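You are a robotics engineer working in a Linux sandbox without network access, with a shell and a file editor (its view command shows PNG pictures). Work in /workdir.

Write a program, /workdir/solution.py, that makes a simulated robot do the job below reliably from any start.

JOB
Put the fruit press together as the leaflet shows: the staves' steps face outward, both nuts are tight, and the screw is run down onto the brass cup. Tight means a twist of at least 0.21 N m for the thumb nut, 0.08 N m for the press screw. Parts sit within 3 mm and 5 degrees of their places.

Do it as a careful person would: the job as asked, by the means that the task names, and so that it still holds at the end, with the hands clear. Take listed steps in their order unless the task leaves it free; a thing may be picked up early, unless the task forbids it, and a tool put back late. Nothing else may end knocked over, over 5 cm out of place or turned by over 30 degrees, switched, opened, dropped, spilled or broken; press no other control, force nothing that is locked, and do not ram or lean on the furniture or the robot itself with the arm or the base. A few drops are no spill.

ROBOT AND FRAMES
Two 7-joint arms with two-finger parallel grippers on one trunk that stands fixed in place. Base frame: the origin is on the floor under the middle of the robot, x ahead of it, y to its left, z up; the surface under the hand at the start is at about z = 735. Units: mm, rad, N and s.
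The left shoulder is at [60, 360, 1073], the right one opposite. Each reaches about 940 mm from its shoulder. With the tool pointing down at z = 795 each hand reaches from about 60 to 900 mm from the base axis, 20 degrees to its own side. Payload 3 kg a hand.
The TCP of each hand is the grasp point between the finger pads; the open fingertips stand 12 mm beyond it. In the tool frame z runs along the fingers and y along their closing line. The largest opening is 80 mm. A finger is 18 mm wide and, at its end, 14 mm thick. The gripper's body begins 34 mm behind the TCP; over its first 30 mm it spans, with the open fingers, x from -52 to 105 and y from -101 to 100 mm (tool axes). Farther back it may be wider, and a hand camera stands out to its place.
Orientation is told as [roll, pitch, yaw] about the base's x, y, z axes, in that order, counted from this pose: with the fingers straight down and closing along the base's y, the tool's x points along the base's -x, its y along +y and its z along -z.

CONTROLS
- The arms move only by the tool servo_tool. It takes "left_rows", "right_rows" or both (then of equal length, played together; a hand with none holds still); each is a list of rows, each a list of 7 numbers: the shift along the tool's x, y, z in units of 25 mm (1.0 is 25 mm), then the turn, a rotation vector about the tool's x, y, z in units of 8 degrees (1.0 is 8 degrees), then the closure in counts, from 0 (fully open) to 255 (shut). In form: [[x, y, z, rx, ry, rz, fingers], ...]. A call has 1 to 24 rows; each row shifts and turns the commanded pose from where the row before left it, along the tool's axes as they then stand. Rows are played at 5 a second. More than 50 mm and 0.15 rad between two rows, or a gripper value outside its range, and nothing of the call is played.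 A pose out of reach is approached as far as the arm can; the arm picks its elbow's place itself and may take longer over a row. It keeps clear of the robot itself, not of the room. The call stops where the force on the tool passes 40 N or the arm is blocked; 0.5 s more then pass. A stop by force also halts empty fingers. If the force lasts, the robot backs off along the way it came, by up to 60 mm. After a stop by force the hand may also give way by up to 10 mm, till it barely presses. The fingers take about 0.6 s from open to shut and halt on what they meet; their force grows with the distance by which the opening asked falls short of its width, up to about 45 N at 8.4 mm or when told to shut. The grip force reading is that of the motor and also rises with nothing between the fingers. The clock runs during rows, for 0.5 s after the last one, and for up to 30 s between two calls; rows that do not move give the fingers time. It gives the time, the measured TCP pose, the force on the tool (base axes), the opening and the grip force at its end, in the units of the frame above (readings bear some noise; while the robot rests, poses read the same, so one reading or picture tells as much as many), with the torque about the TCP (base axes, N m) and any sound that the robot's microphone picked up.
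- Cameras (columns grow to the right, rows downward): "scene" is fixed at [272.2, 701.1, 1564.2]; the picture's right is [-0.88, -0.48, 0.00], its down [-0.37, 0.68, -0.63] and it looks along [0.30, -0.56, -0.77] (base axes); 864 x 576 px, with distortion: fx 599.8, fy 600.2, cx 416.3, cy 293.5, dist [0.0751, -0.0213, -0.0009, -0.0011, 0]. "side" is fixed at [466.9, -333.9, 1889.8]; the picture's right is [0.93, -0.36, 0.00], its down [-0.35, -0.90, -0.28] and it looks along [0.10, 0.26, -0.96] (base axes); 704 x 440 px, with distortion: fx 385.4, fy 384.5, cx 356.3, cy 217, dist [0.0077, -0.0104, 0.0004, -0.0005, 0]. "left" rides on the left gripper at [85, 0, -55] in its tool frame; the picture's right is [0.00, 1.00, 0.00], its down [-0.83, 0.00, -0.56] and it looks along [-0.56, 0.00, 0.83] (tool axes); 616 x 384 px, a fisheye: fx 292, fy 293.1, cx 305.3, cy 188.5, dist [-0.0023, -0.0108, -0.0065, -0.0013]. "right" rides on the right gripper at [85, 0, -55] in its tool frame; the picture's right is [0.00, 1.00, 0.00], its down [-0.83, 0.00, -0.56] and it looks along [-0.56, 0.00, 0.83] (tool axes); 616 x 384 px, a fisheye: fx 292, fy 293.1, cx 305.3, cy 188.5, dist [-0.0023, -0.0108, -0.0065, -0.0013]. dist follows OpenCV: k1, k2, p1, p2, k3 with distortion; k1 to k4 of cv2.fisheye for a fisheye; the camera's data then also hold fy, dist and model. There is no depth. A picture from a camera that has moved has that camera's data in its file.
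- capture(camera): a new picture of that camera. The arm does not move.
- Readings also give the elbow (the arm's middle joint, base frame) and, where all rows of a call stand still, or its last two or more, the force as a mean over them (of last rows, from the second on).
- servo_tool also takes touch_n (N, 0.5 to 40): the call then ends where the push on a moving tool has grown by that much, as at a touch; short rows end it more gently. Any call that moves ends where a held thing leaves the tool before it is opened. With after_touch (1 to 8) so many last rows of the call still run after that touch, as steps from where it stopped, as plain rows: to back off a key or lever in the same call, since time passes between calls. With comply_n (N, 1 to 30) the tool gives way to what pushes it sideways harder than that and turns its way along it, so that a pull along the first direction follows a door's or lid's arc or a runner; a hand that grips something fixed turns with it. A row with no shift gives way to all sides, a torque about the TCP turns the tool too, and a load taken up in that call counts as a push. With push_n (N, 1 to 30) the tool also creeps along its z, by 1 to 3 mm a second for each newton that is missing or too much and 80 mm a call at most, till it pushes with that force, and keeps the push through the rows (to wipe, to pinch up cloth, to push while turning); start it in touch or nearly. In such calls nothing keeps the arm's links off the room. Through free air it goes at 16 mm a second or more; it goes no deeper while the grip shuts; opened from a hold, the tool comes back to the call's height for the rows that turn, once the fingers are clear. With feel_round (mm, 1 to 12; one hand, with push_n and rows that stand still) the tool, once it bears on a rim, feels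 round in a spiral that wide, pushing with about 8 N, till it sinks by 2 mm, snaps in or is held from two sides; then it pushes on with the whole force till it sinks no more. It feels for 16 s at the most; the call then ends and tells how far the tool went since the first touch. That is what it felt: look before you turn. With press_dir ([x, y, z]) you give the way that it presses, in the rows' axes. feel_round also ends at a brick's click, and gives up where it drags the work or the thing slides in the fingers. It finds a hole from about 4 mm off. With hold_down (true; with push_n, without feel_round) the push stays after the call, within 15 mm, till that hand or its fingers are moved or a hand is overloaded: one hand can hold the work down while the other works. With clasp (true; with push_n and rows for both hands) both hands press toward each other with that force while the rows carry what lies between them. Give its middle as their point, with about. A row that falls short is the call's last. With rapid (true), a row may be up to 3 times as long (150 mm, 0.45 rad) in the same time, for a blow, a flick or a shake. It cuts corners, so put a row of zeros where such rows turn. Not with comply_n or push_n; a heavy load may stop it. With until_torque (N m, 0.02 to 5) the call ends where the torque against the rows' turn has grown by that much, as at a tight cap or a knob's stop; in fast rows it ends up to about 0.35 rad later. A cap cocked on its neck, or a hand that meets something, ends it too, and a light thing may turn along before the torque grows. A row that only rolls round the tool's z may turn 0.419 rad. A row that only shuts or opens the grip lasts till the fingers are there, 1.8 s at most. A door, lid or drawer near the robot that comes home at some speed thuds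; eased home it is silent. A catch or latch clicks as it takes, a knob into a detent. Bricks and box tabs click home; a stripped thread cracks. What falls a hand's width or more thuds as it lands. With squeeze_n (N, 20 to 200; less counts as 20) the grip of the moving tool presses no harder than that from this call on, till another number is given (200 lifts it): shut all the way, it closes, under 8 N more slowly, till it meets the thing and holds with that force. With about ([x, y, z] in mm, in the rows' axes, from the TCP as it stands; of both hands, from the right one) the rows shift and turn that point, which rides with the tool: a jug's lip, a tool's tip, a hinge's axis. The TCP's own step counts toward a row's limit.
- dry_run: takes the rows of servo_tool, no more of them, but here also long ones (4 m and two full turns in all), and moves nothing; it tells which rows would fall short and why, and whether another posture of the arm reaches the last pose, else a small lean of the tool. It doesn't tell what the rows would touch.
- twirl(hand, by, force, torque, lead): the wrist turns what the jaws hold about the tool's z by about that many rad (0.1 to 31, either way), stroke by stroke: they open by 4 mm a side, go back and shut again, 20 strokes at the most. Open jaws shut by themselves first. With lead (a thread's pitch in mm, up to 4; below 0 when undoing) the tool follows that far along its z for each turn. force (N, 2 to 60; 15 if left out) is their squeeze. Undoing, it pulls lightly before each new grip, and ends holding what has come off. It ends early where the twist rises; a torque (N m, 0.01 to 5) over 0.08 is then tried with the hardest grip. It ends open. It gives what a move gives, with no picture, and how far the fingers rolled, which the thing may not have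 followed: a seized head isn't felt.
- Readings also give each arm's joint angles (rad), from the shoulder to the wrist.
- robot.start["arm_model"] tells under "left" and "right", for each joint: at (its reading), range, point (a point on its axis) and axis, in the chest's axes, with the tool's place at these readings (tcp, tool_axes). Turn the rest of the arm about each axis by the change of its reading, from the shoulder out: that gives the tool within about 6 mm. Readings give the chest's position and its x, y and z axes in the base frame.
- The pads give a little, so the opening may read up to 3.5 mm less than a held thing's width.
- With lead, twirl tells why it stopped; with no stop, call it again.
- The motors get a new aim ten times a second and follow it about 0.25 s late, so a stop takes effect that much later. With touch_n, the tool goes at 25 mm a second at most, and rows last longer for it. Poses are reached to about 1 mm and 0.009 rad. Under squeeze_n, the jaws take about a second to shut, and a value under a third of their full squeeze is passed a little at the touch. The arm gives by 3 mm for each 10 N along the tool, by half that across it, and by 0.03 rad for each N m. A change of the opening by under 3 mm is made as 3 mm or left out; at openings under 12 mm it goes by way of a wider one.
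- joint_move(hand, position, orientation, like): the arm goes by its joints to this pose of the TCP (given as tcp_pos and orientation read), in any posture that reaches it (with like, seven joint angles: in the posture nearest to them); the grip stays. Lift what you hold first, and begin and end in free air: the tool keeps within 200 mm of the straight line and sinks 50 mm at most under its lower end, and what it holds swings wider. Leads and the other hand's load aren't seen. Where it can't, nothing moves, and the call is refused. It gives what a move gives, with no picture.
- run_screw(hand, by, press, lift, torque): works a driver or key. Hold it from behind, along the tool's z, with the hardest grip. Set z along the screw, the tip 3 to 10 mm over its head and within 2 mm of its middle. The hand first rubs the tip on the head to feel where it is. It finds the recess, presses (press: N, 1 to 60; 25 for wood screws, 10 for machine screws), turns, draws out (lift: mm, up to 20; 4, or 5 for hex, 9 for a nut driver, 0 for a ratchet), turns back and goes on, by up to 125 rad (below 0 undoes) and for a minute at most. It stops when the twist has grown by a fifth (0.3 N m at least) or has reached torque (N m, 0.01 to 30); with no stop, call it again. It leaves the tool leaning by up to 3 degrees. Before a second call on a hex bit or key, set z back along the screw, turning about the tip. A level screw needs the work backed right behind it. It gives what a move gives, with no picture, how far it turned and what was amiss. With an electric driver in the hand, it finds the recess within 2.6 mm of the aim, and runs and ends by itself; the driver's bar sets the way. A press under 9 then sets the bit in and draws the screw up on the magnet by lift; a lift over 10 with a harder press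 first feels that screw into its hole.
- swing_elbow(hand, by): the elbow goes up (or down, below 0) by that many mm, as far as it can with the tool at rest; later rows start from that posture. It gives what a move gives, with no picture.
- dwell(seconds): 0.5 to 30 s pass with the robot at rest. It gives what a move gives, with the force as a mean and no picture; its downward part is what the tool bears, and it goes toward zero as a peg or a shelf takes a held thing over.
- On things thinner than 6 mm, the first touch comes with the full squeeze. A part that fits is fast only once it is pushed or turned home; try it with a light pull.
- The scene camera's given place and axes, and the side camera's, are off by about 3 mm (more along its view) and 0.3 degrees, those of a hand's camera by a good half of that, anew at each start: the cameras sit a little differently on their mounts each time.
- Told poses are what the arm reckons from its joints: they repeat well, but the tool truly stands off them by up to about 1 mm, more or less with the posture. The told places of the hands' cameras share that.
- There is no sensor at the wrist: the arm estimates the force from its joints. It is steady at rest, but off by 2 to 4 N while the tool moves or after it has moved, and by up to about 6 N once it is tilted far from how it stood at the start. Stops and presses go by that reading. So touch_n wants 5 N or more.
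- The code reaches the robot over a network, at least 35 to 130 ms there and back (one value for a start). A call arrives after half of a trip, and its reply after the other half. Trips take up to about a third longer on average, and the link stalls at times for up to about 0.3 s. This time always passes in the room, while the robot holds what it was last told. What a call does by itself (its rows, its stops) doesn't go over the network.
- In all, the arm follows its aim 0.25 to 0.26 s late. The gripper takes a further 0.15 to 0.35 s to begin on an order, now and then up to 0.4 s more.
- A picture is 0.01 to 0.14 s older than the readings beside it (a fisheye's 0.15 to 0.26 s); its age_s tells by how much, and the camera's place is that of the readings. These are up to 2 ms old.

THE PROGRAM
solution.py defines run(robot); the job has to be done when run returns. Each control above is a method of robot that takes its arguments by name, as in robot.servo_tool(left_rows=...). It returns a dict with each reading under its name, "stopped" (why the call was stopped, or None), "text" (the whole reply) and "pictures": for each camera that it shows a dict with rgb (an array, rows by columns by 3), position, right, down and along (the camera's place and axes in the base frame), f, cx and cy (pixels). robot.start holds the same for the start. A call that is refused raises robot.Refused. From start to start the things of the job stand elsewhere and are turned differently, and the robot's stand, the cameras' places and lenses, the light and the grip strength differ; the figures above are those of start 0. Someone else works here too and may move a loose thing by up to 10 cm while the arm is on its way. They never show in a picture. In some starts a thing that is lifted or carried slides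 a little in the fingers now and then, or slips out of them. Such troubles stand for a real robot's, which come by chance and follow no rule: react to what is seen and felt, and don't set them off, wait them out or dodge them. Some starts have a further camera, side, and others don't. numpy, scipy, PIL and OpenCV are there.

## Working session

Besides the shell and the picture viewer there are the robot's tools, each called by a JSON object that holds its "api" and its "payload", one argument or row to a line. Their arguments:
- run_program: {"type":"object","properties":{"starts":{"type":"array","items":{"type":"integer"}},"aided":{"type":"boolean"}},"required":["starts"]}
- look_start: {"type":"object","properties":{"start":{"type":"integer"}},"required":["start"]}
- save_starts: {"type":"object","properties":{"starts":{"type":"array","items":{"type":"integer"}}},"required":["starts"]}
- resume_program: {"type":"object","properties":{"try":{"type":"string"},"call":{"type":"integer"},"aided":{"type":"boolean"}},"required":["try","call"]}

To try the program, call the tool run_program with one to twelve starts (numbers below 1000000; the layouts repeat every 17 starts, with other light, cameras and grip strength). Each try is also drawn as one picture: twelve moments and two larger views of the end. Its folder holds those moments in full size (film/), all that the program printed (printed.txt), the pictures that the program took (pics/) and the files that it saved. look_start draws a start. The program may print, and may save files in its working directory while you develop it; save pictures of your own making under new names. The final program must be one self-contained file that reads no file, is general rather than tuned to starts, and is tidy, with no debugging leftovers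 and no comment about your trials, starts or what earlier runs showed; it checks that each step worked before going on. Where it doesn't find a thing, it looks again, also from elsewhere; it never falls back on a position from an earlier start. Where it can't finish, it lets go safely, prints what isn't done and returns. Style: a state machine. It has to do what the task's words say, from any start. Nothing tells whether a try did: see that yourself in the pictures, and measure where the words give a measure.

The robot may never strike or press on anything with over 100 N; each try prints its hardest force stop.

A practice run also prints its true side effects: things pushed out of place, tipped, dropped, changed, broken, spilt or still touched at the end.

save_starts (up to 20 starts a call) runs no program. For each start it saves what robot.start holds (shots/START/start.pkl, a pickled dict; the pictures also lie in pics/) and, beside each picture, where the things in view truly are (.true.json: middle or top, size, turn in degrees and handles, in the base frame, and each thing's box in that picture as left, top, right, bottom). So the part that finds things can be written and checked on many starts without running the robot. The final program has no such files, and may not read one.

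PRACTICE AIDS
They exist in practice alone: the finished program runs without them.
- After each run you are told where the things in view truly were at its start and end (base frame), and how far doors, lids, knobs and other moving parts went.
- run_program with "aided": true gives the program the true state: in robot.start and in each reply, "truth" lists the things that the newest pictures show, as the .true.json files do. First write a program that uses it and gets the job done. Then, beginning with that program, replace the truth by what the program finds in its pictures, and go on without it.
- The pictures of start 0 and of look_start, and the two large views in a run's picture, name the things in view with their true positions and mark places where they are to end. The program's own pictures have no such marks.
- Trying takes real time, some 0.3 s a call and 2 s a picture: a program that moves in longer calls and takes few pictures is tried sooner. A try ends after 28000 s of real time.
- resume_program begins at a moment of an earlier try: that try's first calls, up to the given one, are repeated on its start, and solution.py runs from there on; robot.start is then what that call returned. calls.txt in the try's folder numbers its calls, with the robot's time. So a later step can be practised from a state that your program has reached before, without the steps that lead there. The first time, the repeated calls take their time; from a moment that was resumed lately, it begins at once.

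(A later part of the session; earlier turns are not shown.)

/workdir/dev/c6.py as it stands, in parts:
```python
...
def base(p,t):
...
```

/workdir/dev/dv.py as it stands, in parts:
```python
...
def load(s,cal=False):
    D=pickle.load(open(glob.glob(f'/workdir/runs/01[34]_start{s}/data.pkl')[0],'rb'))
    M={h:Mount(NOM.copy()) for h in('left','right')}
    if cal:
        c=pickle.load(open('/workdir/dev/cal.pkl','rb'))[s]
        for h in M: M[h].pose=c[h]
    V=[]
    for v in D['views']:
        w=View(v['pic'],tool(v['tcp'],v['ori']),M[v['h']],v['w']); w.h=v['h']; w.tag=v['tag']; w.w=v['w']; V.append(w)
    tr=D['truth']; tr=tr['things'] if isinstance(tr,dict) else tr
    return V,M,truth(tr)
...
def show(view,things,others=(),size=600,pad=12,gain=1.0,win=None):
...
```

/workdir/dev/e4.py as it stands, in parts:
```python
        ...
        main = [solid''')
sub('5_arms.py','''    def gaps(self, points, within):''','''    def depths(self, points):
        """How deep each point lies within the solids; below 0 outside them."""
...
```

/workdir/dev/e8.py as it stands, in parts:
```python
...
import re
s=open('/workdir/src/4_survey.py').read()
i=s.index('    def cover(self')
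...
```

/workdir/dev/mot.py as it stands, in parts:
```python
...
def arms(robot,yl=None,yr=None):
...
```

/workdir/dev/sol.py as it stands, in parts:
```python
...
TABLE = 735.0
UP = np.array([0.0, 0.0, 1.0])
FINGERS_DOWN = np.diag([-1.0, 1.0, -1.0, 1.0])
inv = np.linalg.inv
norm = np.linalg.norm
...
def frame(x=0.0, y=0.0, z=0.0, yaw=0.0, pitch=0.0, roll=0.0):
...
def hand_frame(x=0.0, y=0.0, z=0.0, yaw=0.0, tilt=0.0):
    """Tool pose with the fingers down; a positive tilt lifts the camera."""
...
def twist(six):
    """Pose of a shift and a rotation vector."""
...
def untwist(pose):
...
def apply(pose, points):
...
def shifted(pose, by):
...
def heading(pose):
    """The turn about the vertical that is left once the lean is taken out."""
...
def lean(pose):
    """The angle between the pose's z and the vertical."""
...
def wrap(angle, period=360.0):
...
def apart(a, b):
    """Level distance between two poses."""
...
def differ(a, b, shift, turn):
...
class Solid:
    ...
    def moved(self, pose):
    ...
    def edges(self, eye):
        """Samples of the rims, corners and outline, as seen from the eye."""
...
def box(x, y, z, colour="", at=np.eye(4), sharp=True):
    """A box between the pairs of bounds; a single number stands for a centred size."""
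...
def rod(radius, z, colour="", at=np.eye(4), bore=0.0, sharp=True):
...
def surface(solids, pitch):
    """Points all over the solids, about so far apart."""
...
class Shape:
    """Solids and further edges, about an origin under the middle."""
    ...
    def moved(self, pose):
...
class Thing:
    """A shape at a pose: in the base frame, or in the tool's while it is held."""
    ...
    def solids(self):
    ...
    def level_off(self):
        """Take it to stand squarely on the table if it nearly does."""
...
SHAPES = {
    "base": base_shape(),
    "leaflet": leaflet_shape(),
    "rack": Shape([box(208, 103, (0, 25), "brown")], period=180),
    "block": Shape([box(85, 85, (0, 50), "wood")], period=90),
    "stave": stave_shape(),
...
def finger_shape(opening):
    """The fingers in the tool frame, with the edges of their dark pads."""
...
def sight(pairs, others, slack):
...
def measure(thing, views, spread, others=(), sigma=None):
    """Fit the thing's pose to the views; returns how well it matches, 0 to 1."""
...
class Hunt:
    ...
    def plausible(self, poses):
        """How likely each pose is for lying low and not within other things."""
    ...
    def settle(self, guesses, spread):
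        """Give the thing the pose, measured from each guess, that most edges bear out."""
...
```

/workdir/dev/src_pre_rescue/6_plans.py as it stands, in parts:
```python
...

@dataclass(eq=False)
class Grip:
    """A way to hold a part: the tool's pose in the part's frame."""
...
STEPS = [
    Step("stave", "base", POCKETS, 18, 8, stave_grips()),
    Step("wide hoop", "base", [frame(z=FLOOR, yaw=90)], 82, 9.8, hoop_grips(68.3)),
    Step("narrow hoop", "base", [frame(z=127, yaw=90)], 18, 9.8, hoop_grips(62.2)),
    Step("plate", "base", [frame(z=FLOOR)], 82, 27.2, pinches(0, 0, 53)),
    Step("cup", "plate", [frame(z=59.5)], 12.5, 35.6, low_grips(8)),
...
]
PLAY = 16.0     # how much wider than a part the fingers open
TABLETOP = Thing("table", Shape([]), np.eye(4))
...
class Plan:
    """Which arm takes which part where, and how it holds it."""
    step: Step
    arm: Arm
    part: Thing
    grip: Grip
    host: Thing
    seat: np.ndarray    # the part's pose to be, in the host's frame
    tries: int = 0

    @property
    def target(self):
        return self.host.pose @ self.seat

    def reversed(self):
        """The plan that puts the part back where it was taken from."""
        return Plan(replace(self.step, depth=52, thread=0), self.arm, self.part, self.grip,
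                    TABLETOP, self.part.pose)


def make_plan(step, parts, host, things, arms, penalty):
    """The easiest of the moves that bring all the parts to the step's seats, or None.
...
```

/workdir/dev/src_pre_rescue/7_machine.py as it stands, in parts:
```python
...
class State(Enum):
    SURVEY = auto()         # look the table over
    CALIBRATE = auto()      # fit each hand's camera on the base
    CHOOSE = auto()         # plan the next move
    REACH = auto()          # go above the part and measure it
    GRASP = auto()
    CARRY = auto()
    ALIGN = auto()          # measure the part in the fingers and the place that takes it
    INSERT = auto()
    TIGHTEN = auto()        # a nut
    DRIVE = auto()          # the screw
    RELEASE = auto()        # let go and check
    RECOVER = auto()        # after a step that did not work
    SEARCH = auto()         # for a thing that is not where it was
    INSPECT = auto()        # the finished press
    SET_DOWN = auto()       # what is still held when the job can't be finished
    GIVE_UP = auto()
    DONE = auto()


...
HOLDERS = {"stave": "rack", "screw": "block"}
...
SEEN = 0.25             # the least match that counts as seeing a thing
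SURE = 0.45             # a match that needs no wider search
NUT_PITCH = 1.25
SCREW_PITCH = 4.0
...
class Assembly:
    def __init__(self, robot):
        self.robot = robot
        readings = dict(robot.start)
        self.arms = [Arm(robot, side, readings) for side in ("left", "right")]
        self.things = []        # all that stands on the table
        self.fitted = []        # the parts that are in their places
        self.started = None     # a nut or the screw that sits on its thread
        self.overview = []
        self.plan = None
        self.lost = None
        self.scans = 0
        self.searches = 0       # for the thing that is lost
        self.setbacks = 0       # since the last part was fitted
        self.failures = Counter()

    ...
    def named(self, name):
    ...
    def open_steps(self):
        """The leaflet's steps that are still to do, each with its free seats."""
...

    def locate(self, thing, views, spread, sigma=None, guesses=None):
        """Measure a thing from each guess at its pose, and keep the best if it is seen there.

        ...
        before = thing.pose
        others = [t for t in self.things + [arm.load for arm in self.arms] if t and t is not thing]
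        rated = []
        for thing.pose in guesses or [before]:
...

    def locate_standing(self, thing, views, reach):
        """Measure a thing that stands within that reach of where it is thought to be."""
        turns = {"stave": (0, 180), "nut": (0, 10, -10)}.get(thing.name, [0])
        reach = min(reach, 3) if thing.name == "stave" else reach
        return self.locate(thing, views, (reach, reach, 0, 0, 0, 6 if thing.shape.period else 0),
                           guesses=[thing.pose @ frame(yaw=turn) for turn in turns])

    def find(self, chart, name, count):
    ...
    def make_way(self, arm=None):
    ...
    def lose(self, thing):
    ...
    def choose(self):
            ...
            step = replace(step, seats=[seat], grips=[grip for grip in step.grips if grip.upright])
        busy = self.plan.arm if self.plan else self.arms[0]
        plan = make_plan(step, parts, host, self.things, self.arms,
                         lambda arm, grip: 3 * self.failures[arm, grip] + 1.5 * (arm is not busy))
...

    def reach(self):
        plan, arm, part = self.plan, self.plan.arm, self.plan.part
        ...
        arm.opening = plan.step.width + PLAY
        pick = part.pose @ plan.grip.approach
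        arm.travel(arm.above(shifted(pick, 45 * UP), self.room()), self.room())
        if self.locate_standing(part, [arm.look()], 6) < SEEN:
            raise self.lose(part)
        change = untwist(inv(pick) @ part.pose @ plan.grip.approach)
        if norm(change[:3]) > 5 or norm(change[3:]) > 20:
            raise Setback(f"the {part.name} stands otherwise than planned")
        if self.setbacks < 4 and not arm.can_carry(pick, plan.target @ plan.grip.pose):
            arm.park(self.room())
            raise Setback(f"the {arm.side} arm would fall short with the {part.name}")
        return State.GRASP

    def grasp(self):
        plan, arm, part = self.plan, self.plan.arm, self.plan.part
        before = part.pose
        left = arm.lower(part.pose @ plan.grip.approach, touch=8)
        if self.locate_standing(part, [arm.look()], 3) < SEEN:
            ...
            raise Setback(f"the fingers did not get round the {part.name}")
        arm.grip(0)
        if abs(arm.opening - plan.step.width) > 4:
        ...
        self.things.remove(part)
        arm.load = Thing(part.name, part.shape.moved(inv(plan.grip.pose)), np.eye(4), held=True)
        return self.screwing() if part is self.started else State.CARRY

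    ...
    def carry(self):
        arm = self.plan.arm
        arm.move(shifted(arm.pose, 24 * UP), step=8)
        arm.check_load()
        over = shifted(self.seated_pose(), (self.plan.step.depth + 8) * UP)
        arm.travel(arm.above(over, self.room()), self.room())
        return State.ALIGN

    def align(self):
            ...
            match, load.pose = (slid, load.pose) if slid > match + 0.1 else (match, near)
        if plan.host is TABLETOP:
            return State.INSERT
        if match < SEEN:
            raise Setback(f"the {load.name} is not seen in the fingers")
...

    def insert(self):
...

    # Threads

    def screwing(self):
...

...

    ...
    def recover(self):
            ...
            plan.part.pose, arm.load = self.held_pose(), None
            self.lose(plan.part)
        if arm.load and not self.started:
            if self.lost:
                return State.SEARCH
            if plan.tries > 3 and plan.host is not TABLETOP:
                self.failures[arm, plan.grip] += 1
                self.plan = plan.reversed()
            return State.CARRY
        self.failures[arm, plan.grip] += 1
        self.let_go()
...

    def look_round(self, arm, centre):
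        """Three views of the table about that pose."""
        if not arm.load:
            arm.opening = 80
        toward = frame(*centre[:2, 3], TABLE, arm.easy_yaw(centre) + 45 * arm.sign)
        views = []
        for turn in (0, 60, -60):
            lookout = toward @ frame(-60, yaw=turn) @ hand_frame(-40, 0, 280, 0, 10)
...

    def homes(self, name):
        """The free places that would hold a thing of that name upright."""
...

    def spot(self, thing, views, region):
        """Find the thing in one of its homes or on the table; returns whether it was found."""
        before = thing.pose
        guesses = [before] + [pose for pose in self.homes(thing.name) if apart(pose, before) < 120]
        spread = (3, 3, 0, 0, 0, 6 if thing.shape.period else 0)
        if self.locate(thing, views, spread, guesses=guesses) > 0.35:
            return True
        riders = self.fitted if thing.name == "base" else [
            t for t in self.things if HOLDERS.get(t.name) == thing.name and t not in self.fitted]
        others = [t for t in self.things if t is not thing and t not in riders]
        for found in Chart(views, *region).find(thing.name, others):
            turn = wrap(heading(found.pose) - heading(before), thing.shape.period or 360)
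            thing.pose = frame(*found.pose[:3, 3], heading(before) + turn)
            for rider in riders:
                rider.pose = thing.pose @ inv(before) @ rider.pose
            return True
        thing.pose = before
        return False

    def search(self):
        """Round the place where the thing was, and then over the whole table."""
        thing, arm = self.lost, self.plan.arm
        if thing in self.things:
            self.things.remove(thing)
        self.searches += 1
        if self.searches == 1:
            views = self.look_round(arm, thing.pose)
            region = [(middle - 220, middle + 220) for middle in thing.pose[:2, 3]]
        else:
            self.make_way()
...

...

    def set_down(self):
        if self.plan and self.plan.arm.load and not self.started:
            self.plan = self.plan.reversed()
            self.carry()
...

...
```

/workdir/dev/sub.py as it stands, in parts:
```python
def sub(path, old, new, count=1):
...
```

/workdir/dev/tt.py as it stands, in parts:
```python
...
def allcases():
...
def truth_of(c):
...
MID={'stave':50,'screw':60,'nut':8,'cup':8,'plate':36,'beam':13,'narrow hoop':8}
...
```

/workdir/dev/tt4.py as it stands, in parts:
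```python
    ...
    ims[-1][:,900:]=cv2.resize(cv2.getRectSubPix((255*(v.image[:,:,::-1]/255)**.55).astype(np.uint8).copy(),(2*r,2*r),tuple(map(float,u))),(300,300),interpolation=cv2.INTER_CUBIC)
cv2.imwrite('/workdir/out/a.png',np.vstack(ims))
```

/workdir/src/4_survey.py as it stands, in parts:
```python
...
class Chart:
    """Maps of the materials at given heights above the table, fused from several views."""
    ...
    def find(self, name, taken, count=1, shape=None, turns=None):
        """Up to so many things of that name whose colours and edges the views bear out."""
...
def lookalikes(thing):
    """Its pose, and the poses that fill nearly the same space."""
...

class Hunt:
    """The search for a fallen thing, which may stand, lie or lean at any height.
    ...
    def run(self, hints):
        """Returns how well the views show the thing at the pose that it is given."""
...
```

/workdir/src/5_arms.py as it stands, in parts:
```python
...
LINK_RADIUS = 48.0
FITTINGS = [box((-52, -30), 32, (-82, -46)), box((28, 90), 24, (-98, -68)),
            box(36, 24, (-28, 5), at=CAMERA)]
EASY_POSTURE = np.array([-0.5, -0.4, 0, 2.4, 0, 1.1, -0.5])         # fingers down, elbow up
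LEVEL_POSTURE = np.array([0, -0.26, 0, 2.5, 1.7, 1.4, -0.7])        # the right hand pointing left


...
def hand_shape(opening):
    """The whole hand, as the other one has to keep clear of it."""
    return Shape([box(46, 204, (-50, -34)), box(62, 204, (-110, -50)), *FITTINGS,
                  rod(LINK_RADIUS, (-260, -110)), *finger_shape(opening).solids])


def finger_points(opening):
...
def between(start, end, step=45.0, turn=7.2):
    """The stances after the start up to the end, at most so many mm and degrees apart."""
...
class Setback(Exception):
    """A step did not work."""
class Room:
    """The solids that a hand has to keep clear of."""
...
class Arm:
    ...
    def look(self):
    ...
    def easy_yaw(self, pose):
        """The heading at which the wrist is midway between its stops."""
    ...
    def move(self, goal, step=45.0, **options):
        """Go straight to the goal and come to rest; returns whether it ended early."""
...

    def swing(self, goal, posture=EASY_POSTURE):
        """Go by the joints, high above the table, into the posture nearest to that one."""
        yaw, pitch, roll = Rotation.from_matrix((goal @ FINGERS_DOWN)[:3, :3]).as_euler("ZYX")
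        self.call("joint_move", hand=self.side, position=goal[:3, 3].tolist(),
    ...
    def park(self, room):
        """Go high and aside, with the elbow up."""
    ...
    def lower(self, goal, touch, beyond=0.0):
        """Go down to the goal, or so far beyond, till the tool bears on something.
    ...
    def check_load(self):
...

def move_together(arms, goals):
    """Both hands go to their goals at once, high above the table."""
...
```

```bash
cd /workdir/dev && cat > /tmp/e2.py <<'EOF'
import sys; sys.path.insert(0,'/workdir/dev')
from sub import *
sub('5_arms.py','''    """The whole hand, as the other one has to keep clear of it."""
    return Shape([box(46, 204, (-50, -34)), box(62, 204, (-110, -50)), *FITTINGS,
                  rod(LINK_RADIUS, (-260, -110)), *finger_shape(opening).solids])
''','''    """The whole hand, with room beside its fingers for those of the other hand to close."""
    fingers = [box(34, sorted((side * opening / 2, side * (opening / 2 + 24))), (-34, 12))
               for side in (1, -1)]
    return Shape([*fingers, box(46, 204, (-50, -34)), box(62, 204, (-110, -50)), *FITTINGS,
                  rod(LINK_RADIUS, (-260, -110))])
''')
sub('5_arms.py','''    def swing(self, goal, posture=EASY_POSTURE):
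        """Go by the joints, high above the table, into the posture nearest to that one."""
''','''    def swing(self, goal):
        """Go by the joints, high above the table, to a pose that may lean toward the other arm."""
        posture = EASY_POSTURE + (LEVEL_POSTURE - EASY_POSTURE) * lean(goal @ FINGERS_DOWN) / 90
''')
sub('5_arms.py','''EASY_POSTURE = np.array([-0.5, -0.4, 0, 2.4, 0, 1.1, -0.5])         # fingers down, elbow up
LEVEL_POSTURE = np.array([0, -0.26, 0, 2.5, 1.7, 1.4, -0.7])        # the right hand pointing left
''','''EASY_POSTURE = np.array([-0.5, -0.4, 0, 2.4, 0, 1.1, -0.5])     # fingers down, elbow up
LEVEL_POSTURE = np.array([0.5, -0.1, 0.3, 2.4, 1.8, 1.2, -0.7])     # fingers toward the other arm
''')
sub('5_arms.py','''def move_together(''','''def meeting(giver, other):
    """Where the giver goes so that it and a hand at that pose in its frame lean in alike."""
    turn, _ = Rotation.align_vectors([(0, -giver.sign, 0), -UP, (-1, 0, 0.4)],
                                     [UP - other[:3, 2], UP + other[:3, 2], (1, 0, 0)], (10, 1, 0.1))
    return frame(500, 0, 1120) @ twist([0, 0, 0, *turn.as_rotvec(True)]) @ frame(*-other[:3, 3] / 2)


def move_together(''')
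sub('6_plans.py','''@dataclass
class Step:''','''def holds(places):
    """Grips from all round the y axis of each place; the places are listed from best to worst."""
    around = [(hand_frame(tilt=tilt) @ frame(z=-back, yaw=yaw), (back - 5) / 2)
              for tilt in range(0, 360, 10) for yaw in (0, 180) for back in (5, 7.5, 10)]
    return [Grip(place @ pose, rank / 2 + cost)
            for rank, alike in enumerate(places) for place in alike for pose, cost in around]


def round_holds(*heights):
    return holds([frame(z=z, yaw=yaw) for yaw in range(0, 180, 15)] for z in heights)


@dataclass
class Step:''')
sub('6_plans.py','''PLAY = 16.0 ''','''# For each part that may fall over, the widths by which it can be picked up, and the grips.
HOLDS = {
    "stave": {width: holds([frame(z=z, yaw=yaw)] for z in (40, 25, 55, 12, 68))
              for width, yaw in ((25.8, 0), (13.8, 90))},
    "plate": {27.2: round_holds(30)},
    "cup": {35.6: round_holds(8.5)},
    "beam": {width: holds([frame(side * x, z=9, roll=roll) for side in (1, -1)] for x in (60, 85))
             for width, roll in ((29.8, 0), (18, 90))},
    "nut": {30.5: round_holds(11)},
    "screw": {11.2: round_holds(62, 48, 34)},
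}
PLAY = 16.0 ''')
sub('6_plans.py','''    tries: int = 0

    @property
    def target(self):
        return self.host.pose @ self.seat
''','''    passing: bool = False       # whether the part is only picked up for the other hand
    tries: int = 0

    @property
    def target(self):
        return self.host.pose @ self.seat

    @property
    def putting_back(self):
        return self.host is TABLETOP and not self.passing

    def take_up(self):
        """From now on the part is the arm's load."""
        shape = self.part.shape.moved(inv(self.grip.pose))
        self.arm.load = Thing(self.part.name, shape, np.eye(4), held=True)
''')
open('/workdir/src/6_plans.py','a').write('''def rescues(part, arm, things, penalty):
    """The (cost, plan) pairs for the arm to pick up a fallen part, the easiest first."""
    room, rated = Room([thing for thing in things if thing is not part]), []
    for width, grips in HOLDS.get(part.name, {}).items():
        steep = [grip for grip in grips if (part.pose @ grip.pose)[2, 2] < -0.75]
        step = Step(part.name, TABLETOP.name, [part.pose], 52, width, steep)
        fingers = finger_points(width + PLAY)
        for grip in step.grips:
            pose = part.pose @ grip.pose
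            along, across, _ = np.degrees(np.arcsin(pose[2, :3].clip(-1, 1)))
            if abs(across) < 21:
                cost = (arm.cost(pose, fingers, room) + grip.cost + penalty(arm, grip)
                        + (along / 20) ** 2 + (across / 8) ** 2)
                rated.append((cost, Plan(step, arm, part, grip, TABLETOP, part.pose, passing=True)))
    return sorted((entry for entry in rated if entry[0] < math.inf), key=lambda entry: entry[0])


''')
M='7_machine.py'
sub(M,'''    INSERT = auto()
''','''    OFFER = auto()          # hold out a part that had fallen over to the other hand
    TAKE_OVER = auto()
    INSERT = auto()
''')
sub(M,'''NUT_PITCH = 1.25''','''ANY_WAY = (4, 4, 4, 3, 3, 3)    # the spread for a thing that does not stand on a level
STANDOFF = 160.0        # from where a hand goes straight in to take a part from the other one
NUT_PITCH = 1.25''')
sub(M,'''        self.plan = None
''','''        self.plan = None
        self.onward = None      # the other hand's plan, while the two hands meet
''')
sub(M,'''    def locate(self, thing, views, spread, sigma=None, guesses=None):''','''    def penalty(self, arm, grip):
        busy = self.plan.arm if self.plan else self.arms[0]
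        return 3 * self.failures[arm, grip] + 1.5 * (arm is not busy)

    def locate(self, thing, views, spread, sigma=None, guesses=None):''')
sub(M,'''        others = [t for t in self.things + [arm.load for arm in self.arms] if t and t is not thing]
''','''        others = [other for other in self.things if other is not thing]
''')
sub(M,'''        """Measure a thing that stands within that reach of where it is thought to be."""
''','''        """Measure a thing that stands within that reach of where it is thought to be."""
        if thing.strayed:
            match = identify(thing, views, self.things)
            thing.level_off()
            return match
''')
between(M,'''        busy = self.plan.arm if self.plan else self.arms[0]
        plan = make_plan''','''    def reach(self):''','''        fallen = [part for part in parts if lean(part.pose) > 25]
        standing = [part for part in parts if part not in fallen]
        in_the_way = any(apart(part.pose, host.pose) < 100 for part in fallen)
        plan = self.plan_rescue(fallen, 10 if standing and not in_the_way else math.inf)
        if standing and not plan:
            plan = make_plan(step, standing, host, self.things, self.arms, self.penalty)
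        if not plan:
            print(f"No hand can bring the {step.name} to its place")
            return State.GIVE_UP
        self.plan = plan
        return State.REACH

''')
sub(M,'''        change = untwist(inv(pick) @ part.pose @ plan.grip.approach)
        if norm(change[:3]) > 5 or norm(change[3:]) > 20:
''','''        if differ(pick, part.pose @ plan.grip.approach, 5, 20):
''')
between(M,'''        before = part.pose
        left = arm.lower(''','''        arm.grip(0)''','''        pick = part.pose @ plan.grip.approach
        left = arm.lower(pick, touch=8)
        views = [arm.look()]
        match = (self.locate(part, views, ANY_WAY) if part.strayed
                 else self.locate_standing(part, views, 3))
        if match < SEEN:
            raise self.lose(part)
        if left > 4 or differ(pick, part.pose @ plan.grip.approach, 4, 20):
            raise Setback(f"the fingers did not get round the {part.name}")
''')
sub(M,'''        arm.load = Thing(part.name, part.shape.moved(inv(plan.grip.pose)), np.eye(4), held=True)
''','''        plan.take_up()
''')
sub(M,'''        arm = self.plan.arm
        arm.move(shifted(arm.pose, 24 * UP), step=8)
''','''        arm = self.plan.arm
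        if self.plan.passing:
            self.draw_out()
        arm.move(shifted(arm.pose, 24 * UP), step=8)
''')
sub(M,'''        if plan.host is TABLETOP:
            return State.INSERT
''','''        if plan.host is TABLETOP:
            return State.OFFER if plan.passing else State.INSERT
''')
sub(M,'''    # Threads
''','''    # A part that has fallen over

    def plan_onward(self, plan):
        """How the other hand would take the plan's part and fit it, or None.

        The pose of that plan's part is told in the tool frame of the hand that gives it.
        """
        taker, = (arm for arm in self.arms if arm is not plan.arm)
        step = self.open_steps()[0]
        part = replace(plan.part, pose=frame(*taker.rest[:3, 3], taker.easy_yaw(taker.rest)))
        hand = Thing("hand", hand_shape(plan.step.width), part.pose @ plan.grip.pose)
        things = [thing for thing in self.things if thing is not plan.part] + [hand]
        onward = make_plan(step, [part], *self.named(step.host), things, [taker], self.penalty)
        part.pose = inv(hand.pose) @ part.pose
        return onward

    def plan_rescue(self, parts, limit):
        """The easiest way, under that cost, to pick up one of the parts for the other hand."""
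        best = None
        for part, arm in itertools.product(parts, self.arms):
            for cost, plan in rescues(part, arm, self.things, self.penalty)[:30]:
                if cost < limit and self.plan_onward(plan):
                    limit, best = cost, plan
        return best

    def draw_out(self):
        """Pull the part out from under the base's tray, if it lies partly there."""
        arm, (base,) = self.plan.arm, self.named("base")
        points = apply(inv(base.pose) @ arm.pose, surface(arm.load.solids(), 8))
        under = 122 - norm(points[points[:, 2] < 30, :2], axis=1).min(initial=122)
        if under > 0:
            outward = (arm.pose - base.pose)[:3, 3] * (1, 1, 0)
            arm.move(shifted(arm.pose, 2 * UP + 1.2 * under * outward / norm(outward)), 5, touch_n=8)

    def offer(self):
        giver, onward = self.plan.arm, self.plan_onward(self.plan)
        if not onward:
            self.plan = self.plan.reversed()
            raise Setback(f"the other hand can't take the {giver.load.name}")
        self.make_way()
        self.onward, taker, part = onward, onward.arm, onward.part
        in_hand = giver.load.pose @ part.pose
        giver.swing(meeting(giver, in_hand @ onward.grip.pose))
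        part.pose = giver.pose @ in_hand
        taker.grip(onward.step.width + PLAY)
        taker.swing(part.pose @ onward.grip.pose @ frame(z=-STANDOFF))
        if taker.move(part.pose @ onward.grip.pose @ frame(z=-45), 20):
            raise Setback(f"the {taker.side} arm was stopped on its way")
        return State.TAKE_OVER

    def take_over(self):
        plan, onward = self.plan, self.onward
        giver, taker, part = plan.arm, onward.arm, onward.part
        giver.check_load()
        expected = part.pose
        fingers = Thing("fingers", finger_shape(giver.opening), giver.pose)
        if identify(part, [taker.look()], [fingers]) < SEEN:
            raise Setback(f"the {part.name} is not seen in the other hand")
        if differ(expected @ onward.grip.pose, part.pose @ onward.grip.pose, 10, 20):
            pick = plan.part.pose @ plan.grip.pose
            plan.grip = Grip(inv(part.pose) @ giver.pose)
            plan.part.pose = plan.seat = pick @ inv(plan.grip.pose)
            plan.take_up()
            raise Setback(f"the {part.name} is held otherwise than thought")
        if taker.move(part.pose @ onward.grip.pose, 5, touch_n=8):
            raise Setback(f"the fingers did not get round the {part.name}")
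        taker.grip(0)
        if abs(taker.opening - onward.step.width) > 4:
            taker.grip(onward.step.width + PLAY)
            raise Setback(f"the fingers did not close on the {part.name}")
        self.plan, giver.load = onward, None
        onward.take_up()
        part.pose = frame(*plan.part.pose[:2, 3], TABLE, heading(onward.target))
        giver.grip(plan.step.width + PLAY)
        self.withdraw()
        return State.CARRY

    def withdraw(self):
        """End a meeting of the hands; the empty one leaves first."""
        for arm in sorted(self.arms, key=lambda arm: bool(arm.load)) if self.onward else []:
            if not arm.load:
                arm.move(arm.pose @ frame(z=-STANDOFF), 16)
            arm.swing(arm.rest)
        self.onward = None

    # Threads
''')
sub(M,'''            self.lose(plan.part)
        if arm.load and not self.started:
            if self.lost:
                return State.SEARCH
            if plan.tries > 3 and plan.host is not TABLETOP:
''','''            self.lose(plan.part)
        if self.onward:
            self.failures[self.onward.arm, self.onward.grip] += 1
            self.withdraw()
        if arm.load and not self.started:
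            if self.lost:
                return State.SEARCH
            if plan.tries > 3 and not plan.putting_back:
''')
sub(M,'''        """Three views of the table about that pose."""
        if not arm.load:
            arm.opening = 80
        toward = frame(*centre[:2, 3], TABLE, arm.easy_yaw(centre) + 45 * arm.sign)
        views = []
''','''        """A view from where the hand is, and three of the table about that pose."""
        views = [arm.look()]
        if not arm.load:
            arm.opening = 80
        if arm.splayed:
            arm.park(self.room())
        toward = frame(*centre[:2, 3], TABLE, arm.easy_yaw(centre) + 45 * arm.sign)
''')
between(M,'''    def spot(self''','''    def search(self''','''    def spot(self, thing, views, region):
        """Find the thing in one of its homes or in the region; returns whether it was found."""
        before = thing.pose
        guesses = [] if thing.strayed else [before]
        guesses += [pose for pose in self.homes(thing.name) if apart(pose, before) < 120]
        spread = (3, 3, 0, 0, 0, 6 if thing.shape.period else 0)
        if guesses and self.locate(thing, views, spread, guesses=guesses) > 0.35:
            thing.strayed = False
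            return True
        riders = self.fitted if thing.name == "base" else [
            t for t in self.things if HOLDERS.get(t.name) == thing.name
            and t not in self.fitted and not t.strayed]
        others = [t for t in self.things if t is not thing and t not in riders]
        upright = [found.pose for found in Chart(views, *region).find(thing.name, others)]
        if any(step.name == thing.name for step in STEPS) and thing not in self.fitted:
            thing.strayed = True
            if Hunt(thing, views, region, others).run(upright) > (0.42 if region else 0.3):
                thing.level_off()
                return True
        elif upright:
            turn = wrap(heading(upright[0]) - heading(before), thing.shape.period or 360)
            thing.pose = frame(*upright[0][:3, 3], heading(before) + turn)
            for rider in riders:
                rider.pose = thing.pose @ inv(before) @ rider.pose
            return True
        thing.pose = before
        return False

''')
sub(M,'''    def set_down(self):
''','''    def set_down(self):
        self.withdraw()
''')
sub('4_survey.py','''class Hunt:''','''def identify(thing, views, others):
    """Measure a thing that may lie any way up. Returns the match.

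    Of its look-alike poses it is given the one that explains the most edges.
    """
    rated = []
    for thing.pose in lookalikes(thing):
        match = measure(thing, views, (4, 4, 4, 3, 3, 3), others)
        shown = sum(len(s.points) for s in sight([(view, thing) for view in views], others, 1))
        rated.append((shown * (match - 0.25), match, thing.pose))
    _, match, thing.pose = max(rated, key=lambda entry: entry[0])
    return match


class Hunt:''')
EOF
python3 /tmp/e2.py; cd /workdir; ./build.sh; tail -c 600 src/6_plans.py; cat dev/tt.py dev/dv.py; time python3 -c "import sys; sys.path.insert(0,'dev'); import sol"
```

```text
52, width, steep)
        fingers = finger_points(width + PLAY)
        for grip in step.grips:
            pose = part.pose @ grip.pose
            along, across, _ = np.degrees(np.arcsin(pose[2, :3].clip(-1, 1)))
            if abs(across) < 21:
                cost = (arm.cost(pose, fingers, room) + grip.cost + penalty(arm, grip)
                        + (along / 20) ** 2 + (across / 8) ** 2)
                rated.append((cost, Plan(step, arm, part, grip, TABLETOP, part.pose, passing=True)))
    return sorted((entry for entry in rated if entry[0] < math.inf), key=lambda entry: entry[0])


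from sc import *
import sys
def allcases():
    for c in cases():
        c['views']=[c['R'].view(n) for n in c['n']]; c['known']=[Thing(n,SHAPES[n],p) for n,p in c['things']]; yield c
    R=Run('022_start41'); e=[e for e in R.events if e['name']=='stave' and e['n'][0]==121][0]
    yield dict(name='stave',tag='41',views=[R.view(n) for n in (121,123,125)],known=[Thing(n,SHAPES[n],p) for n,p in e['things']],pose=e['before'],T=[dict(name='stave',centre=[431,293,774])],forced=False)
def truth_of(c):
    key={'cup':'thrust cup','plate':'pressing plate','beam':'press beam'}.get(c['name'],c['name'])
    known=[t.pose for t in c['known'] if t.name==c['name']]
    ts=[np.array(t['centre']) for t in c['T'] if key in t['name'] and all(norm(np.array(t['centre'][:2])-p[:2,3])>8 for p in known)]
    return min(ts,key=lambda p:norm(p[:2]-c['pose'][:2,3])) if ts else np.zeros(3)
MID={'stave':50,'screw':60,'nut':8,'cup':8,'plate':36,'beam':13,'narrow hoop':8}
if __name__=='__main__':
  for c in allcases():
    if c['name'] not in sys.argv[1:]: continue
    sh=SHAPES[c['name']]; col={s.colour for s in sh.solids}-{''}; t0=time.process_time()
    ch=Chart(c['views'],*[(m-220,m+220) for m in c['pose'][:2,3]],masked=[t for t in c['known'] if col&{s.colour for s in t.shape.solids}])
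    P=ch.tumbled(sh,6); print(c['tag'],c['name'],'truth',truth_of(c),'t %.1f'%(time.process_time()-t0))
    for p,r in list(zip(P,ch.ratings))[:3]: print('    %.0f'%r,apply(p,MID[c['name']]*UP).round(0),p[:3,2])
from sol import *
import sol, pickle, glob, json, time
from view import tile
np.set_printoptions(precision=2,suppress=True,linewidth=200)
def tool(tcp,ori):
    T=np.eye(4); T[:3,:3]=Rotation.from_euler('xyz',ori).as_matrix(); T[:3,3]=tcp; return T@FINGERS_DOWN
a=np.radians(34.2); NOM=np.eye(4); NOM[:3,:3]=np.array([[0,1,0],[-np.cos(a),0,-np.sin(a)],[-np.sin(a),0,np.cos(a)]]).T; NOM[:3,3]=85,0,-55
def campose(p):
    T=np.eye(4); u,_,v=np.linalg.svd(np.array([p['right'],p['down'],p['along']]).T); T[:3,:3]=u@v; T[:3,3]=p['position']; return T
def load(s,cal=False):
    D=pickle.load(open(glob.glob(f'/workdir/runs/01[34]_start{s}/data.pkl')[0],'rb'))
    M={h:Mount(NOM.copy()) for h in('left','right')}
    if cal:
        c=pickle.load(open('/workdir/dev/cal.pkl','rb'))[s]
        for h in M: M[h].pose=c[h]
    V=[]
    for v in D['views']:
        w=View(v['pic'],tool(v['tcp'],v['ori']),M[v['h']],v['w']); w.h=v['h']; w.tag=v['tag']; w.w=v['w']; V.append(w)
    tr=D['truth']; tr=tr['things'] if isinstance(tr,dict) else tr
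    return V,M,truth(tr)
def truth(tr):
    out=[]
    for t in tr:
        x,y,z=t['centre']; yaw=t['yaw']; n=t['name']
        if n=='press base': out.append(Thing('base',SHAPES['base'],frame(x,y,735,yaw)@frame(y=10.5)))
        elif n=='stave': out.append(Thing(n,SHAPES[n],frame(x,y,z-50,yaw-90)))
        elif 'hoop' in n: out.append(Thing(n,SHAPES[n],frame(x,y,z-8,yaw)))
        elif n=='pressing plate': out.append(Thing('plate',SHAPES['plate'],frame(x,y,z-36)))
        elif n=='thrust cup': out.append(Thing('cup',SHAPES['cup'],frame(x,y,z-8)))
        elif n=='press beam': out.append(Thing('beam',SHAPES['beam'],frame(x,y,z-13,yaw)))
    return out
def picview(path,mount,w=80):
    d=json.load(open(path.replace('.png','.json'))); d['rgb']=cv2.imread(path)[:,:,::-1].copy()
    return View(d,campose(d)@inv(NOM),mount,w)
def show(view,things,others=(),size=600,pad=12,gain=1.0,win=None):
    S=[Sighting(view,t,others,1) for t in things]; P=np.vstack([s.pixels for s in S])
    if len(P)==0: return np.zeros((size,size,3),np.uint8)
    c=(P.min(0)+P.max(0))/2; r=np.ptp(P,axis=0).max()/2+pad
    if win is not None: c,r=np.array(win[:2]),win[2]
    k=size/(2*r); M=np.array([[k,0,-(c[0]-r)*k],[0,k,-(c[1]-r)*k]])
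    im=cv2.warpAffine(np.clip(255*(view.image[:,:,::-1]/255)**(1/gain),0,255).astype(np.uint8),M,(size,size),flags=cv2.INTER_CUBIC)
    for s in S:
        if len(s.points)==0: continue
        f,st=s.matches(1.0)
        for p,e,w in zip(s.pixels,f,st):
            q=(M[:,:2]@p+M[:,2])*16
            cv2.circle(im,(int(q[0]),int(q[1])),22,(0,255,0) if w>0.3 and abs(e)<0.7 else (255,0,255) if w>0.3 else (255,128,0),-1,cv2.LINE_AA,4)
    return im
def xyz(t): return np.r_[t.pose[:3,3],heading(t.pose)]
def rawedges(shape,eye): return np.vstack([shape.marks]+[s.edges(eye) for s in shape.solids if s.sharp])[:,:3]
def fitdims(make,p,cases,sig=3,free=None,reaches=(4,3,2,1.5,1,1),others=None):
    """cases: list of (thing,[views]); make(p,thing)->Shape; free: six sigmas of each thing's pose"""
    p=np.array(p,float)*1.0007+0.003; p0=p.copy(); n=len(p); ax=np.zeros(6,bool) if free is None else np.array(free)>0; m=ax.sum()
    for reach in reaches:
        rows=[];E=[];W=[]
        for i,(t,vs) in enumerate(cases):
            t.shape=make(p,t); alt=[make(p+1e-4*d,t) for d in np.eye(n)]
            for s in sight([(v,t) for v in vs],others[i] if others else [],4):
                tc=s.view.to_camera(t); eye=inv(tc)[:3,3]; raw=rawedges(t.shape,eye)
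                idx=np.argmin(((s.points[:,None]-raw[None])**2).sum(-1),1)
                J=np.zeros((len(idx),n+m*len(cases)))
                try:
                    for k in range(n): J[:,k]=((s.view.project(apply(tc,rawedges(alt[k],eye)[idx]))-s.pixels)*s.normals).sum(1)/1e-4
                except IndexError: continue
                if np.abs(J).max()>50: continue
                if m: J[:,n+m*i:n+m*i+m]=s.slopes(t,ax)
                f,w=s.matches(reach); rows.append(J);E.append(-f);W.append(w)
        J=np.vstack(rows);e=np.concatenate(E);w0=np.concatenate(W); st=np.r_[np.ones(n)/np.square(sig),np.tile(np.array(free,float)[ax]**-2,len(cases)) if m else []]
        d=np.zeros(J.shape[1])
        for _ in range(5):
            w=w0/(1+((e+J@d)/(0.4*reach))**2); H=(J.T*w)@J+np.diag(st); d=-np.linalg.solve(H,J.T@(w*e)+st*np.r_[p-p0,np.zeros(len(d)-n)])
        p+=d[:n]
        for i,(t,vs) in enumerate(cases):
            mv=np.zeros(6); mv[ax]=d[n+m*i:n+m*i+m]; t.pose=t.pose@twist(mv)
    for t,vs in cases: t.shape=make(p,t)
    print('dims',p,'sd',np.sqrt(np.diag(np.linalg.inv(H)))[:n],'match',np.mean(w0*np.exp(-(e+J@d)**2)).round(2))
    return p
def start0():
    M={h:Mount(NOM.copy()) for h in('left','right')}
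    try:
        c=pickle.load(open('/workdir/dev/cal0.pkl','rb'))
        for h in M: M[h].pose=c[h]
    except FileNotFoundError: pass
    tr=json.load(open('/workdir/shots/0/pics/000_side.true.json')); tr=tr['things'] if isinstance(tr,dict) else tr
    return M,truth(tr)
def runviews(run,M,w=80):
    out={}
    for f in sorted(glob.glob(f'/workdir/runs/{run}_start*/pics/*.png')):
        n,h=f.split('/')[-1][:-4].split('_')
        if h in M: out[n+h[0]]=picview(f,M[h],w); out[n+h[0]].h=h
    return out
real	0m1.810s
user	0m1.191s
sys	0m0.158s
```

```bash
cd /workdir/dev && cat > hunt_all.py <<'EOF'
from tt import *
out=[]
for i,c in enumerate(allcases()):
    if i%2!=int(sys.argv[1]): continue
    t=Thing(c['name'],SHAPES[c['name']],c['pose']); t0=time.process_time(); region=[(m-220,m+220) for m in c['pose'][:2,3]]
    F=Chart(c['views'],*region).find(t.name,c['known'])
    r=Hunt(t,c['views'],region,c['known']).run([f.pose for f in F]); raw=t.pose; t.level_off()
    print(c['tag'],c['name'],'F'*c['forced'],'r %.2f'%r,'truth',truth_of(c),'t %.0f'%(time.process_time()-t0),apply(t.pose,MID[c['name']]*UP).round(0),'lean %.0f z %.0f'%(lean(raw),raw[2,3]-TABLE),flush=True)
    out.append(dict(tag=c['tag'],name=c['name'],pose=t.pose,known=[(k.name,k.pose) for k in c['known']],r=r))
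pickle.dump(out,open(f'hunted{sys.argv[1]}.pkl','wb'))
EOF
export OMP_NUM_THREADS=1 OPENBLAS_NUM_THREADS=1; (python3 hunt_all.py 0 > h0.txt 2>&1 & python3 hunt_all.py 1 > h1.txt 2>&1; wait); cat h0.txt h1.txt | sort -k2,2 -k1,1
```

```text
0.4 beam  r 0.94 truth [ 735. -369.  748.] t 18 [ 737. -370.  748.] lean 1 z -0
1.5 beam  r 0.90 truth [ 863. -451.  748.] t 17 [ 863. -452.  748.] lean 1 z -1
2.5 beam  r 0.95 truth [ 680. -375.  757.] t 19 [ 680. -376.  757.] lean 4 z 9
3.5 beam  r 0.97 truth [ 683. -372.  748.] t 18 [ 683. -372.  748.] lean 0 z -0
4.4 beam  r 0.88 truth [ 749. -216.  748.] t 17 [ 748. -216.  748.] lean 1 z -1
7.4 beam F r 0.87 truth [ 674. -178.  748.] t 17 [ 675. -178.  748.] lean 2 z -1
1.3 cup F r 0.70 truth [ 431. -528.  743.] t 8 [ 431. -529.  743.] lean 1 z -1
2.3 cup F r 0.73 truth [ 489. -181.  743.] t 7 [ 489. -181.  743.] lean 0 z 1
3.3 cup F r 0.65 truth [ 540. -260.  743.] t 7 [ 540. -260.  743.] lean 2 z 1
7.3 cup  r 0.63 truth [ 590. -255.  743.] t 7 [ 591. -256.  743.] lean 1 z -0
0.6 narrow hoop  r 0.83 truth [837. 255. 743.] t 24 [837. 255. 743.] lean 2 z -1
1.7 narrow hoop  r 0.69 truth [695. 144. 743.] t 25 [695. 144. 743.] lean 1 z -1
2.7 narrow hoop  r 0.95 truth [790. 154. 743.] t 25 [789. 153. 743.] lean 1 z 0
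3.7 narrow hoop  r 0.76 truth [783. 409. 743.] t 26 [783. 409. 743.] lean 1 z 0
4.6 narrow hoop  r 0.67 truth [825. 317. 743.] t 25 [824. 317. 743.] lean 1 z -1
7.6 narrow hoop  r 0.86 truth [695. 407. 743.] t 23 [695. 406. 743.] lean 1 z 0
0.2 nut F r 0.69 truth [0. 0. 0.] t 6 [ 588. -660.  750.] lean 89 z 14
0.5 nut  r 0.78 truth [0. 0. 0.] t 6 [ 503. -446.  743.] lean 1 z -1
1.2 nut  r 0.75 truth [0. 0. 0.] t 6 [ 482. -314.  743.] lean 1 z -1
1.6 nut F r 0.77 truth [0. 0. 0.] t 6 [ 475. -461.  743.] lean 2 z 0
2.2 nut  r 0.80 truth [0. 0. 0.] t 6 [ 465. -384.  743.] lean 1 z -0
2.6 nut  r 0.75 truth [0. 0. 0.] t 6 [ 462. -439.  743.] lean 179 z 16
3.2 nut  r 0.80 truth [0. 0. 0.] t 7 [ 643. -134.  743.] lean 1 z -1
3.6 nut F r 0.77 truth [0. 0. 0.] t 6 [ 643. -134.  743.] lean 1 z -1
4.2 nut  r 0.78 truth [0. 0. 0.] t 6 [ 650. -355.  743.] lean 1 z -1
4.5 nut F r 0.81 truth [0. 0. 0.] t 6 [ 651. -354.  743.] lean 1 z -2
7.2 nut  r 0.74 truth [0. 0. 0.] t 6 [ 567. -203.  743.] lean 2 z -2
7.5 nut  r 0.80 truth [0. 0. 0.] t 6 [395.  26. 743.] lean 0 z -0
0.3 plate  r 0.72 truth [ 496. -321.  780.] t 22 [ 498. -322.  779.] lean 13 z 9
1.4 plate F r 0.74 truth [ 724. -305.  771.] t 22 [ 723. -306.  771.] lean 1 z 1
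2.4 plate F r 0.70 truth [ 415. -392.  780.] t 22 [ 415. -393.  781.] lean 13 z 11
3.4 plate  r 0.85 truth [563. -74. 771.] t 22 [563. -75. 771.] lean 1 z 2
4.3 plate F r 0.72 truth [ 436. -306.  771.] t 21 [ 435. -306.  771.] lean 0 z 1
0.1 screw  r 0.68 truth [0. 0. 0.] t 14 [ 569. -306.  745.] lean 85 z 5
1.1 screw  r 0.42 truth [0. 0. 0.] t 15 [ 602. -443.  741.] lean 82 z -2
2.1 screw  r 0.71 truth [0. 0. 0.] t 14 [ 712. -304.  744.] lean 87 z 6
3.1 screw  r 0.75 truth [0. 0. 0.] t 13 [ 654. -244.  743.] lean 87 z 5
4.1 screw  r 0.56 truth [0. 0. 0.] t 14 [ 526. -219.  748.] lean 91 z 14
7.1 screw  r 0.55 truth [0. 0. 0.] t 13 [ 485. -203.  746.] lean 85 z 6
0.0 stave  r 0.52 truth [552.  -3. 742.] t 14 [552.  -2. 743.] lean 85 z 4
1.0 stave  r 0.29 truth [525.  -2. 811.] t 14 [530.  -5. 809.] lean 1 z 24
2.0 stave  r 0.72 truth [548.  41. 742.] t 14 [548.  41. 742.] lean 88 z 5
3.0 stave  r 0.75 truth [624. 146. 785.] t 16 [625. 145. 785.] lean 1 z -0
4.0 stave  r 0.47 truth [653. 205. 774.] t 13 [653. 205. 774.] lean 89 z 38
41 stave  r 0.49 truth [431 293 774] t 14 [430. 292. 774.] lean 90 z 39
7.0 stave  r 0.79 truth [453. 124. 742.] t 15 [453. 124. 741.] lean 90 z 6
```

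```bash
cd /workdir/dev && cat > tt5.py <<'EOF'
from tt import *
ims=[]
for c in allcases():
    if c['tag'] not in sys.argv[1:]: continue
    t=Thing(c['name'],SHAPES[c['name']],c['pose']); region=[(m-220,m+220) for m in c['pose'][:2,3]]
    F=Chart(c['views'],*region).find(t.name,c['known']); H=Hunt(t,c['views'],region,c['known'])
    G=[f.pose for f in F]+list(H.guesses()); print(c['tag'],truth_of(c),len(F))
    for g in G:
        r=H.settle([g],(7,7,6,6,6,8))
        if r>.15: print('  %.2f'%r,apply(g,MID[c['name']]*UP).round(0),apply(t.pose,MID[c['name']]*UP).round(0),t.pose[2,:3],'hd %.0f'%heading(t.pose),'pl %.2f'%H.plausible(t.pose[None])[0])
    H.settle(G,(7,7,6,6,6,8))
    for k in range(3): print('   again %.2f'%H.settle(lookalikes(t),(5,5,4,3,3,5)),apply(t.pose,MID[c['name']]*UP).round(0),'hd %.0f'%heading(t.pose))
    ims+=[show(v,[t],c['known'],size=330,gain=1.3) for v in c['views']]
ims+=[ims[0]*0]*(-len(ims)%3); cv2.imwrite('/workdir/out/a.png',np.vstack([np.hstack(ims[i:i+3]) for i in range(0,len(ims),3)]))
EOF
python3 tt5.py 1.0 1.1
```

```text
1.0 [525.  -2. 811.] 0
  0.22 [524.   5. 822.] [523.   5. 822.] [-0.02 -0.03  1.  ] hd 42 pl 0.75
  0.22 [525.   3. 820.] [523.   5. 822.] [-0.   -0.03  1.  ] hd 40 pl 0.75
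  0.20 [524.   5. 810.] [523.   1. 817.] [0.05 0.01 1.  ] hd 35 pl 0.78
  0.17 [527. -18. 793.] [529. -14. 800.] [ 0.01 -0.79  0.61] hd 10 pl 0.82
  0.19 [528. -27. 791.] [528. -28. 797.] [ 0.01 -0.91  0.42] hd 11 pl 0.78
  0.20 [573.   2. 775.] [566. -11. 777.] [ 0.04 -0.99  0.1 ] hd -95 pl 0.82
  0.16 [553.   2. 798.] [547.   3. 800.] [ 0.02  0.76 -0.65] hd 90 pl 0.82
  0.28 [523.  -3. 808.] [530.  -5. 811.] [-0.02  0.01 -1.  ] hd 12 pl 0.80
  0.26 [524.  -3. 807.] [530.  -5. 812.] [-0.01  0.01 -1.  ] hd 18 pl 0.80
   again 0.29 [530.  -5. 809.] hd 142
   again 0.30 [530.  -4. 810.] hd -38
   again 0.31 [530.  -4. 810.] hd -37
1.1 [0. 0. 0.] 0
  0.17 [ 803. -320.  798.] [ 798. -314.  812.] [ 0.01 -0.02  1.  ] hd 86 pl 0.74
  0.27 [ 591. -444.  779.] [ 593. -441.  780.] [ 0.89 -0.13  0.44] hd 76 pl 0.90
  0.54 [ 602. -442.  749.] [ 601. -444.  744.] [ 0.09 -0.99  0.05] hd -18 pl 1.00
  0.50 [ 596. -443.  767.] [ 602. -445.  749.] [-0.11  0.99  0.03] hd 164 pl 0.99
  0.18 [ 598. -447.  755.] [ 598. -446.  747.] [-0.01  1.   -0.1 ] hd -18 pl 0.83
  0.41 [ 616. -349.  752.] [ 618. -349.  753.] [-0.17 -0.98 -0.1 ] hd -178 pl 0.85
  0.44 [ 595. -443.  769.] [ 593. -443.  765.] [ 0.11 -0.93 -0.34] hd -27 pl 1.00
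  0.42 [ 616. -359.  781.] [ 614. -359.  781.] [ 0.15  0.74 -0.66] hd 8 pl 1.00
  0.49 [ 597. -432.  790.] [ 599. -430.  782.] [ 0.15 -0.72 -0.68] hd -31 pl 1.00
  0.45 [ 608. -397.  802.] [ 608. -393.  795.] [ 0.08  0.01 -1.  ] hd 153 pl 0.95
  0.46 [ 612. -396.  799.] [ 608. -395.  795.] [-0.07  0.03 -1.  ] hd 32 pl 1.00
   again 0.42 [ 602. -443.  741.] hd -19
   again 0.34 [ 603. -443.  741.] hd -19
   again 0.33 [ 603. -443.  741.] hd -20
```

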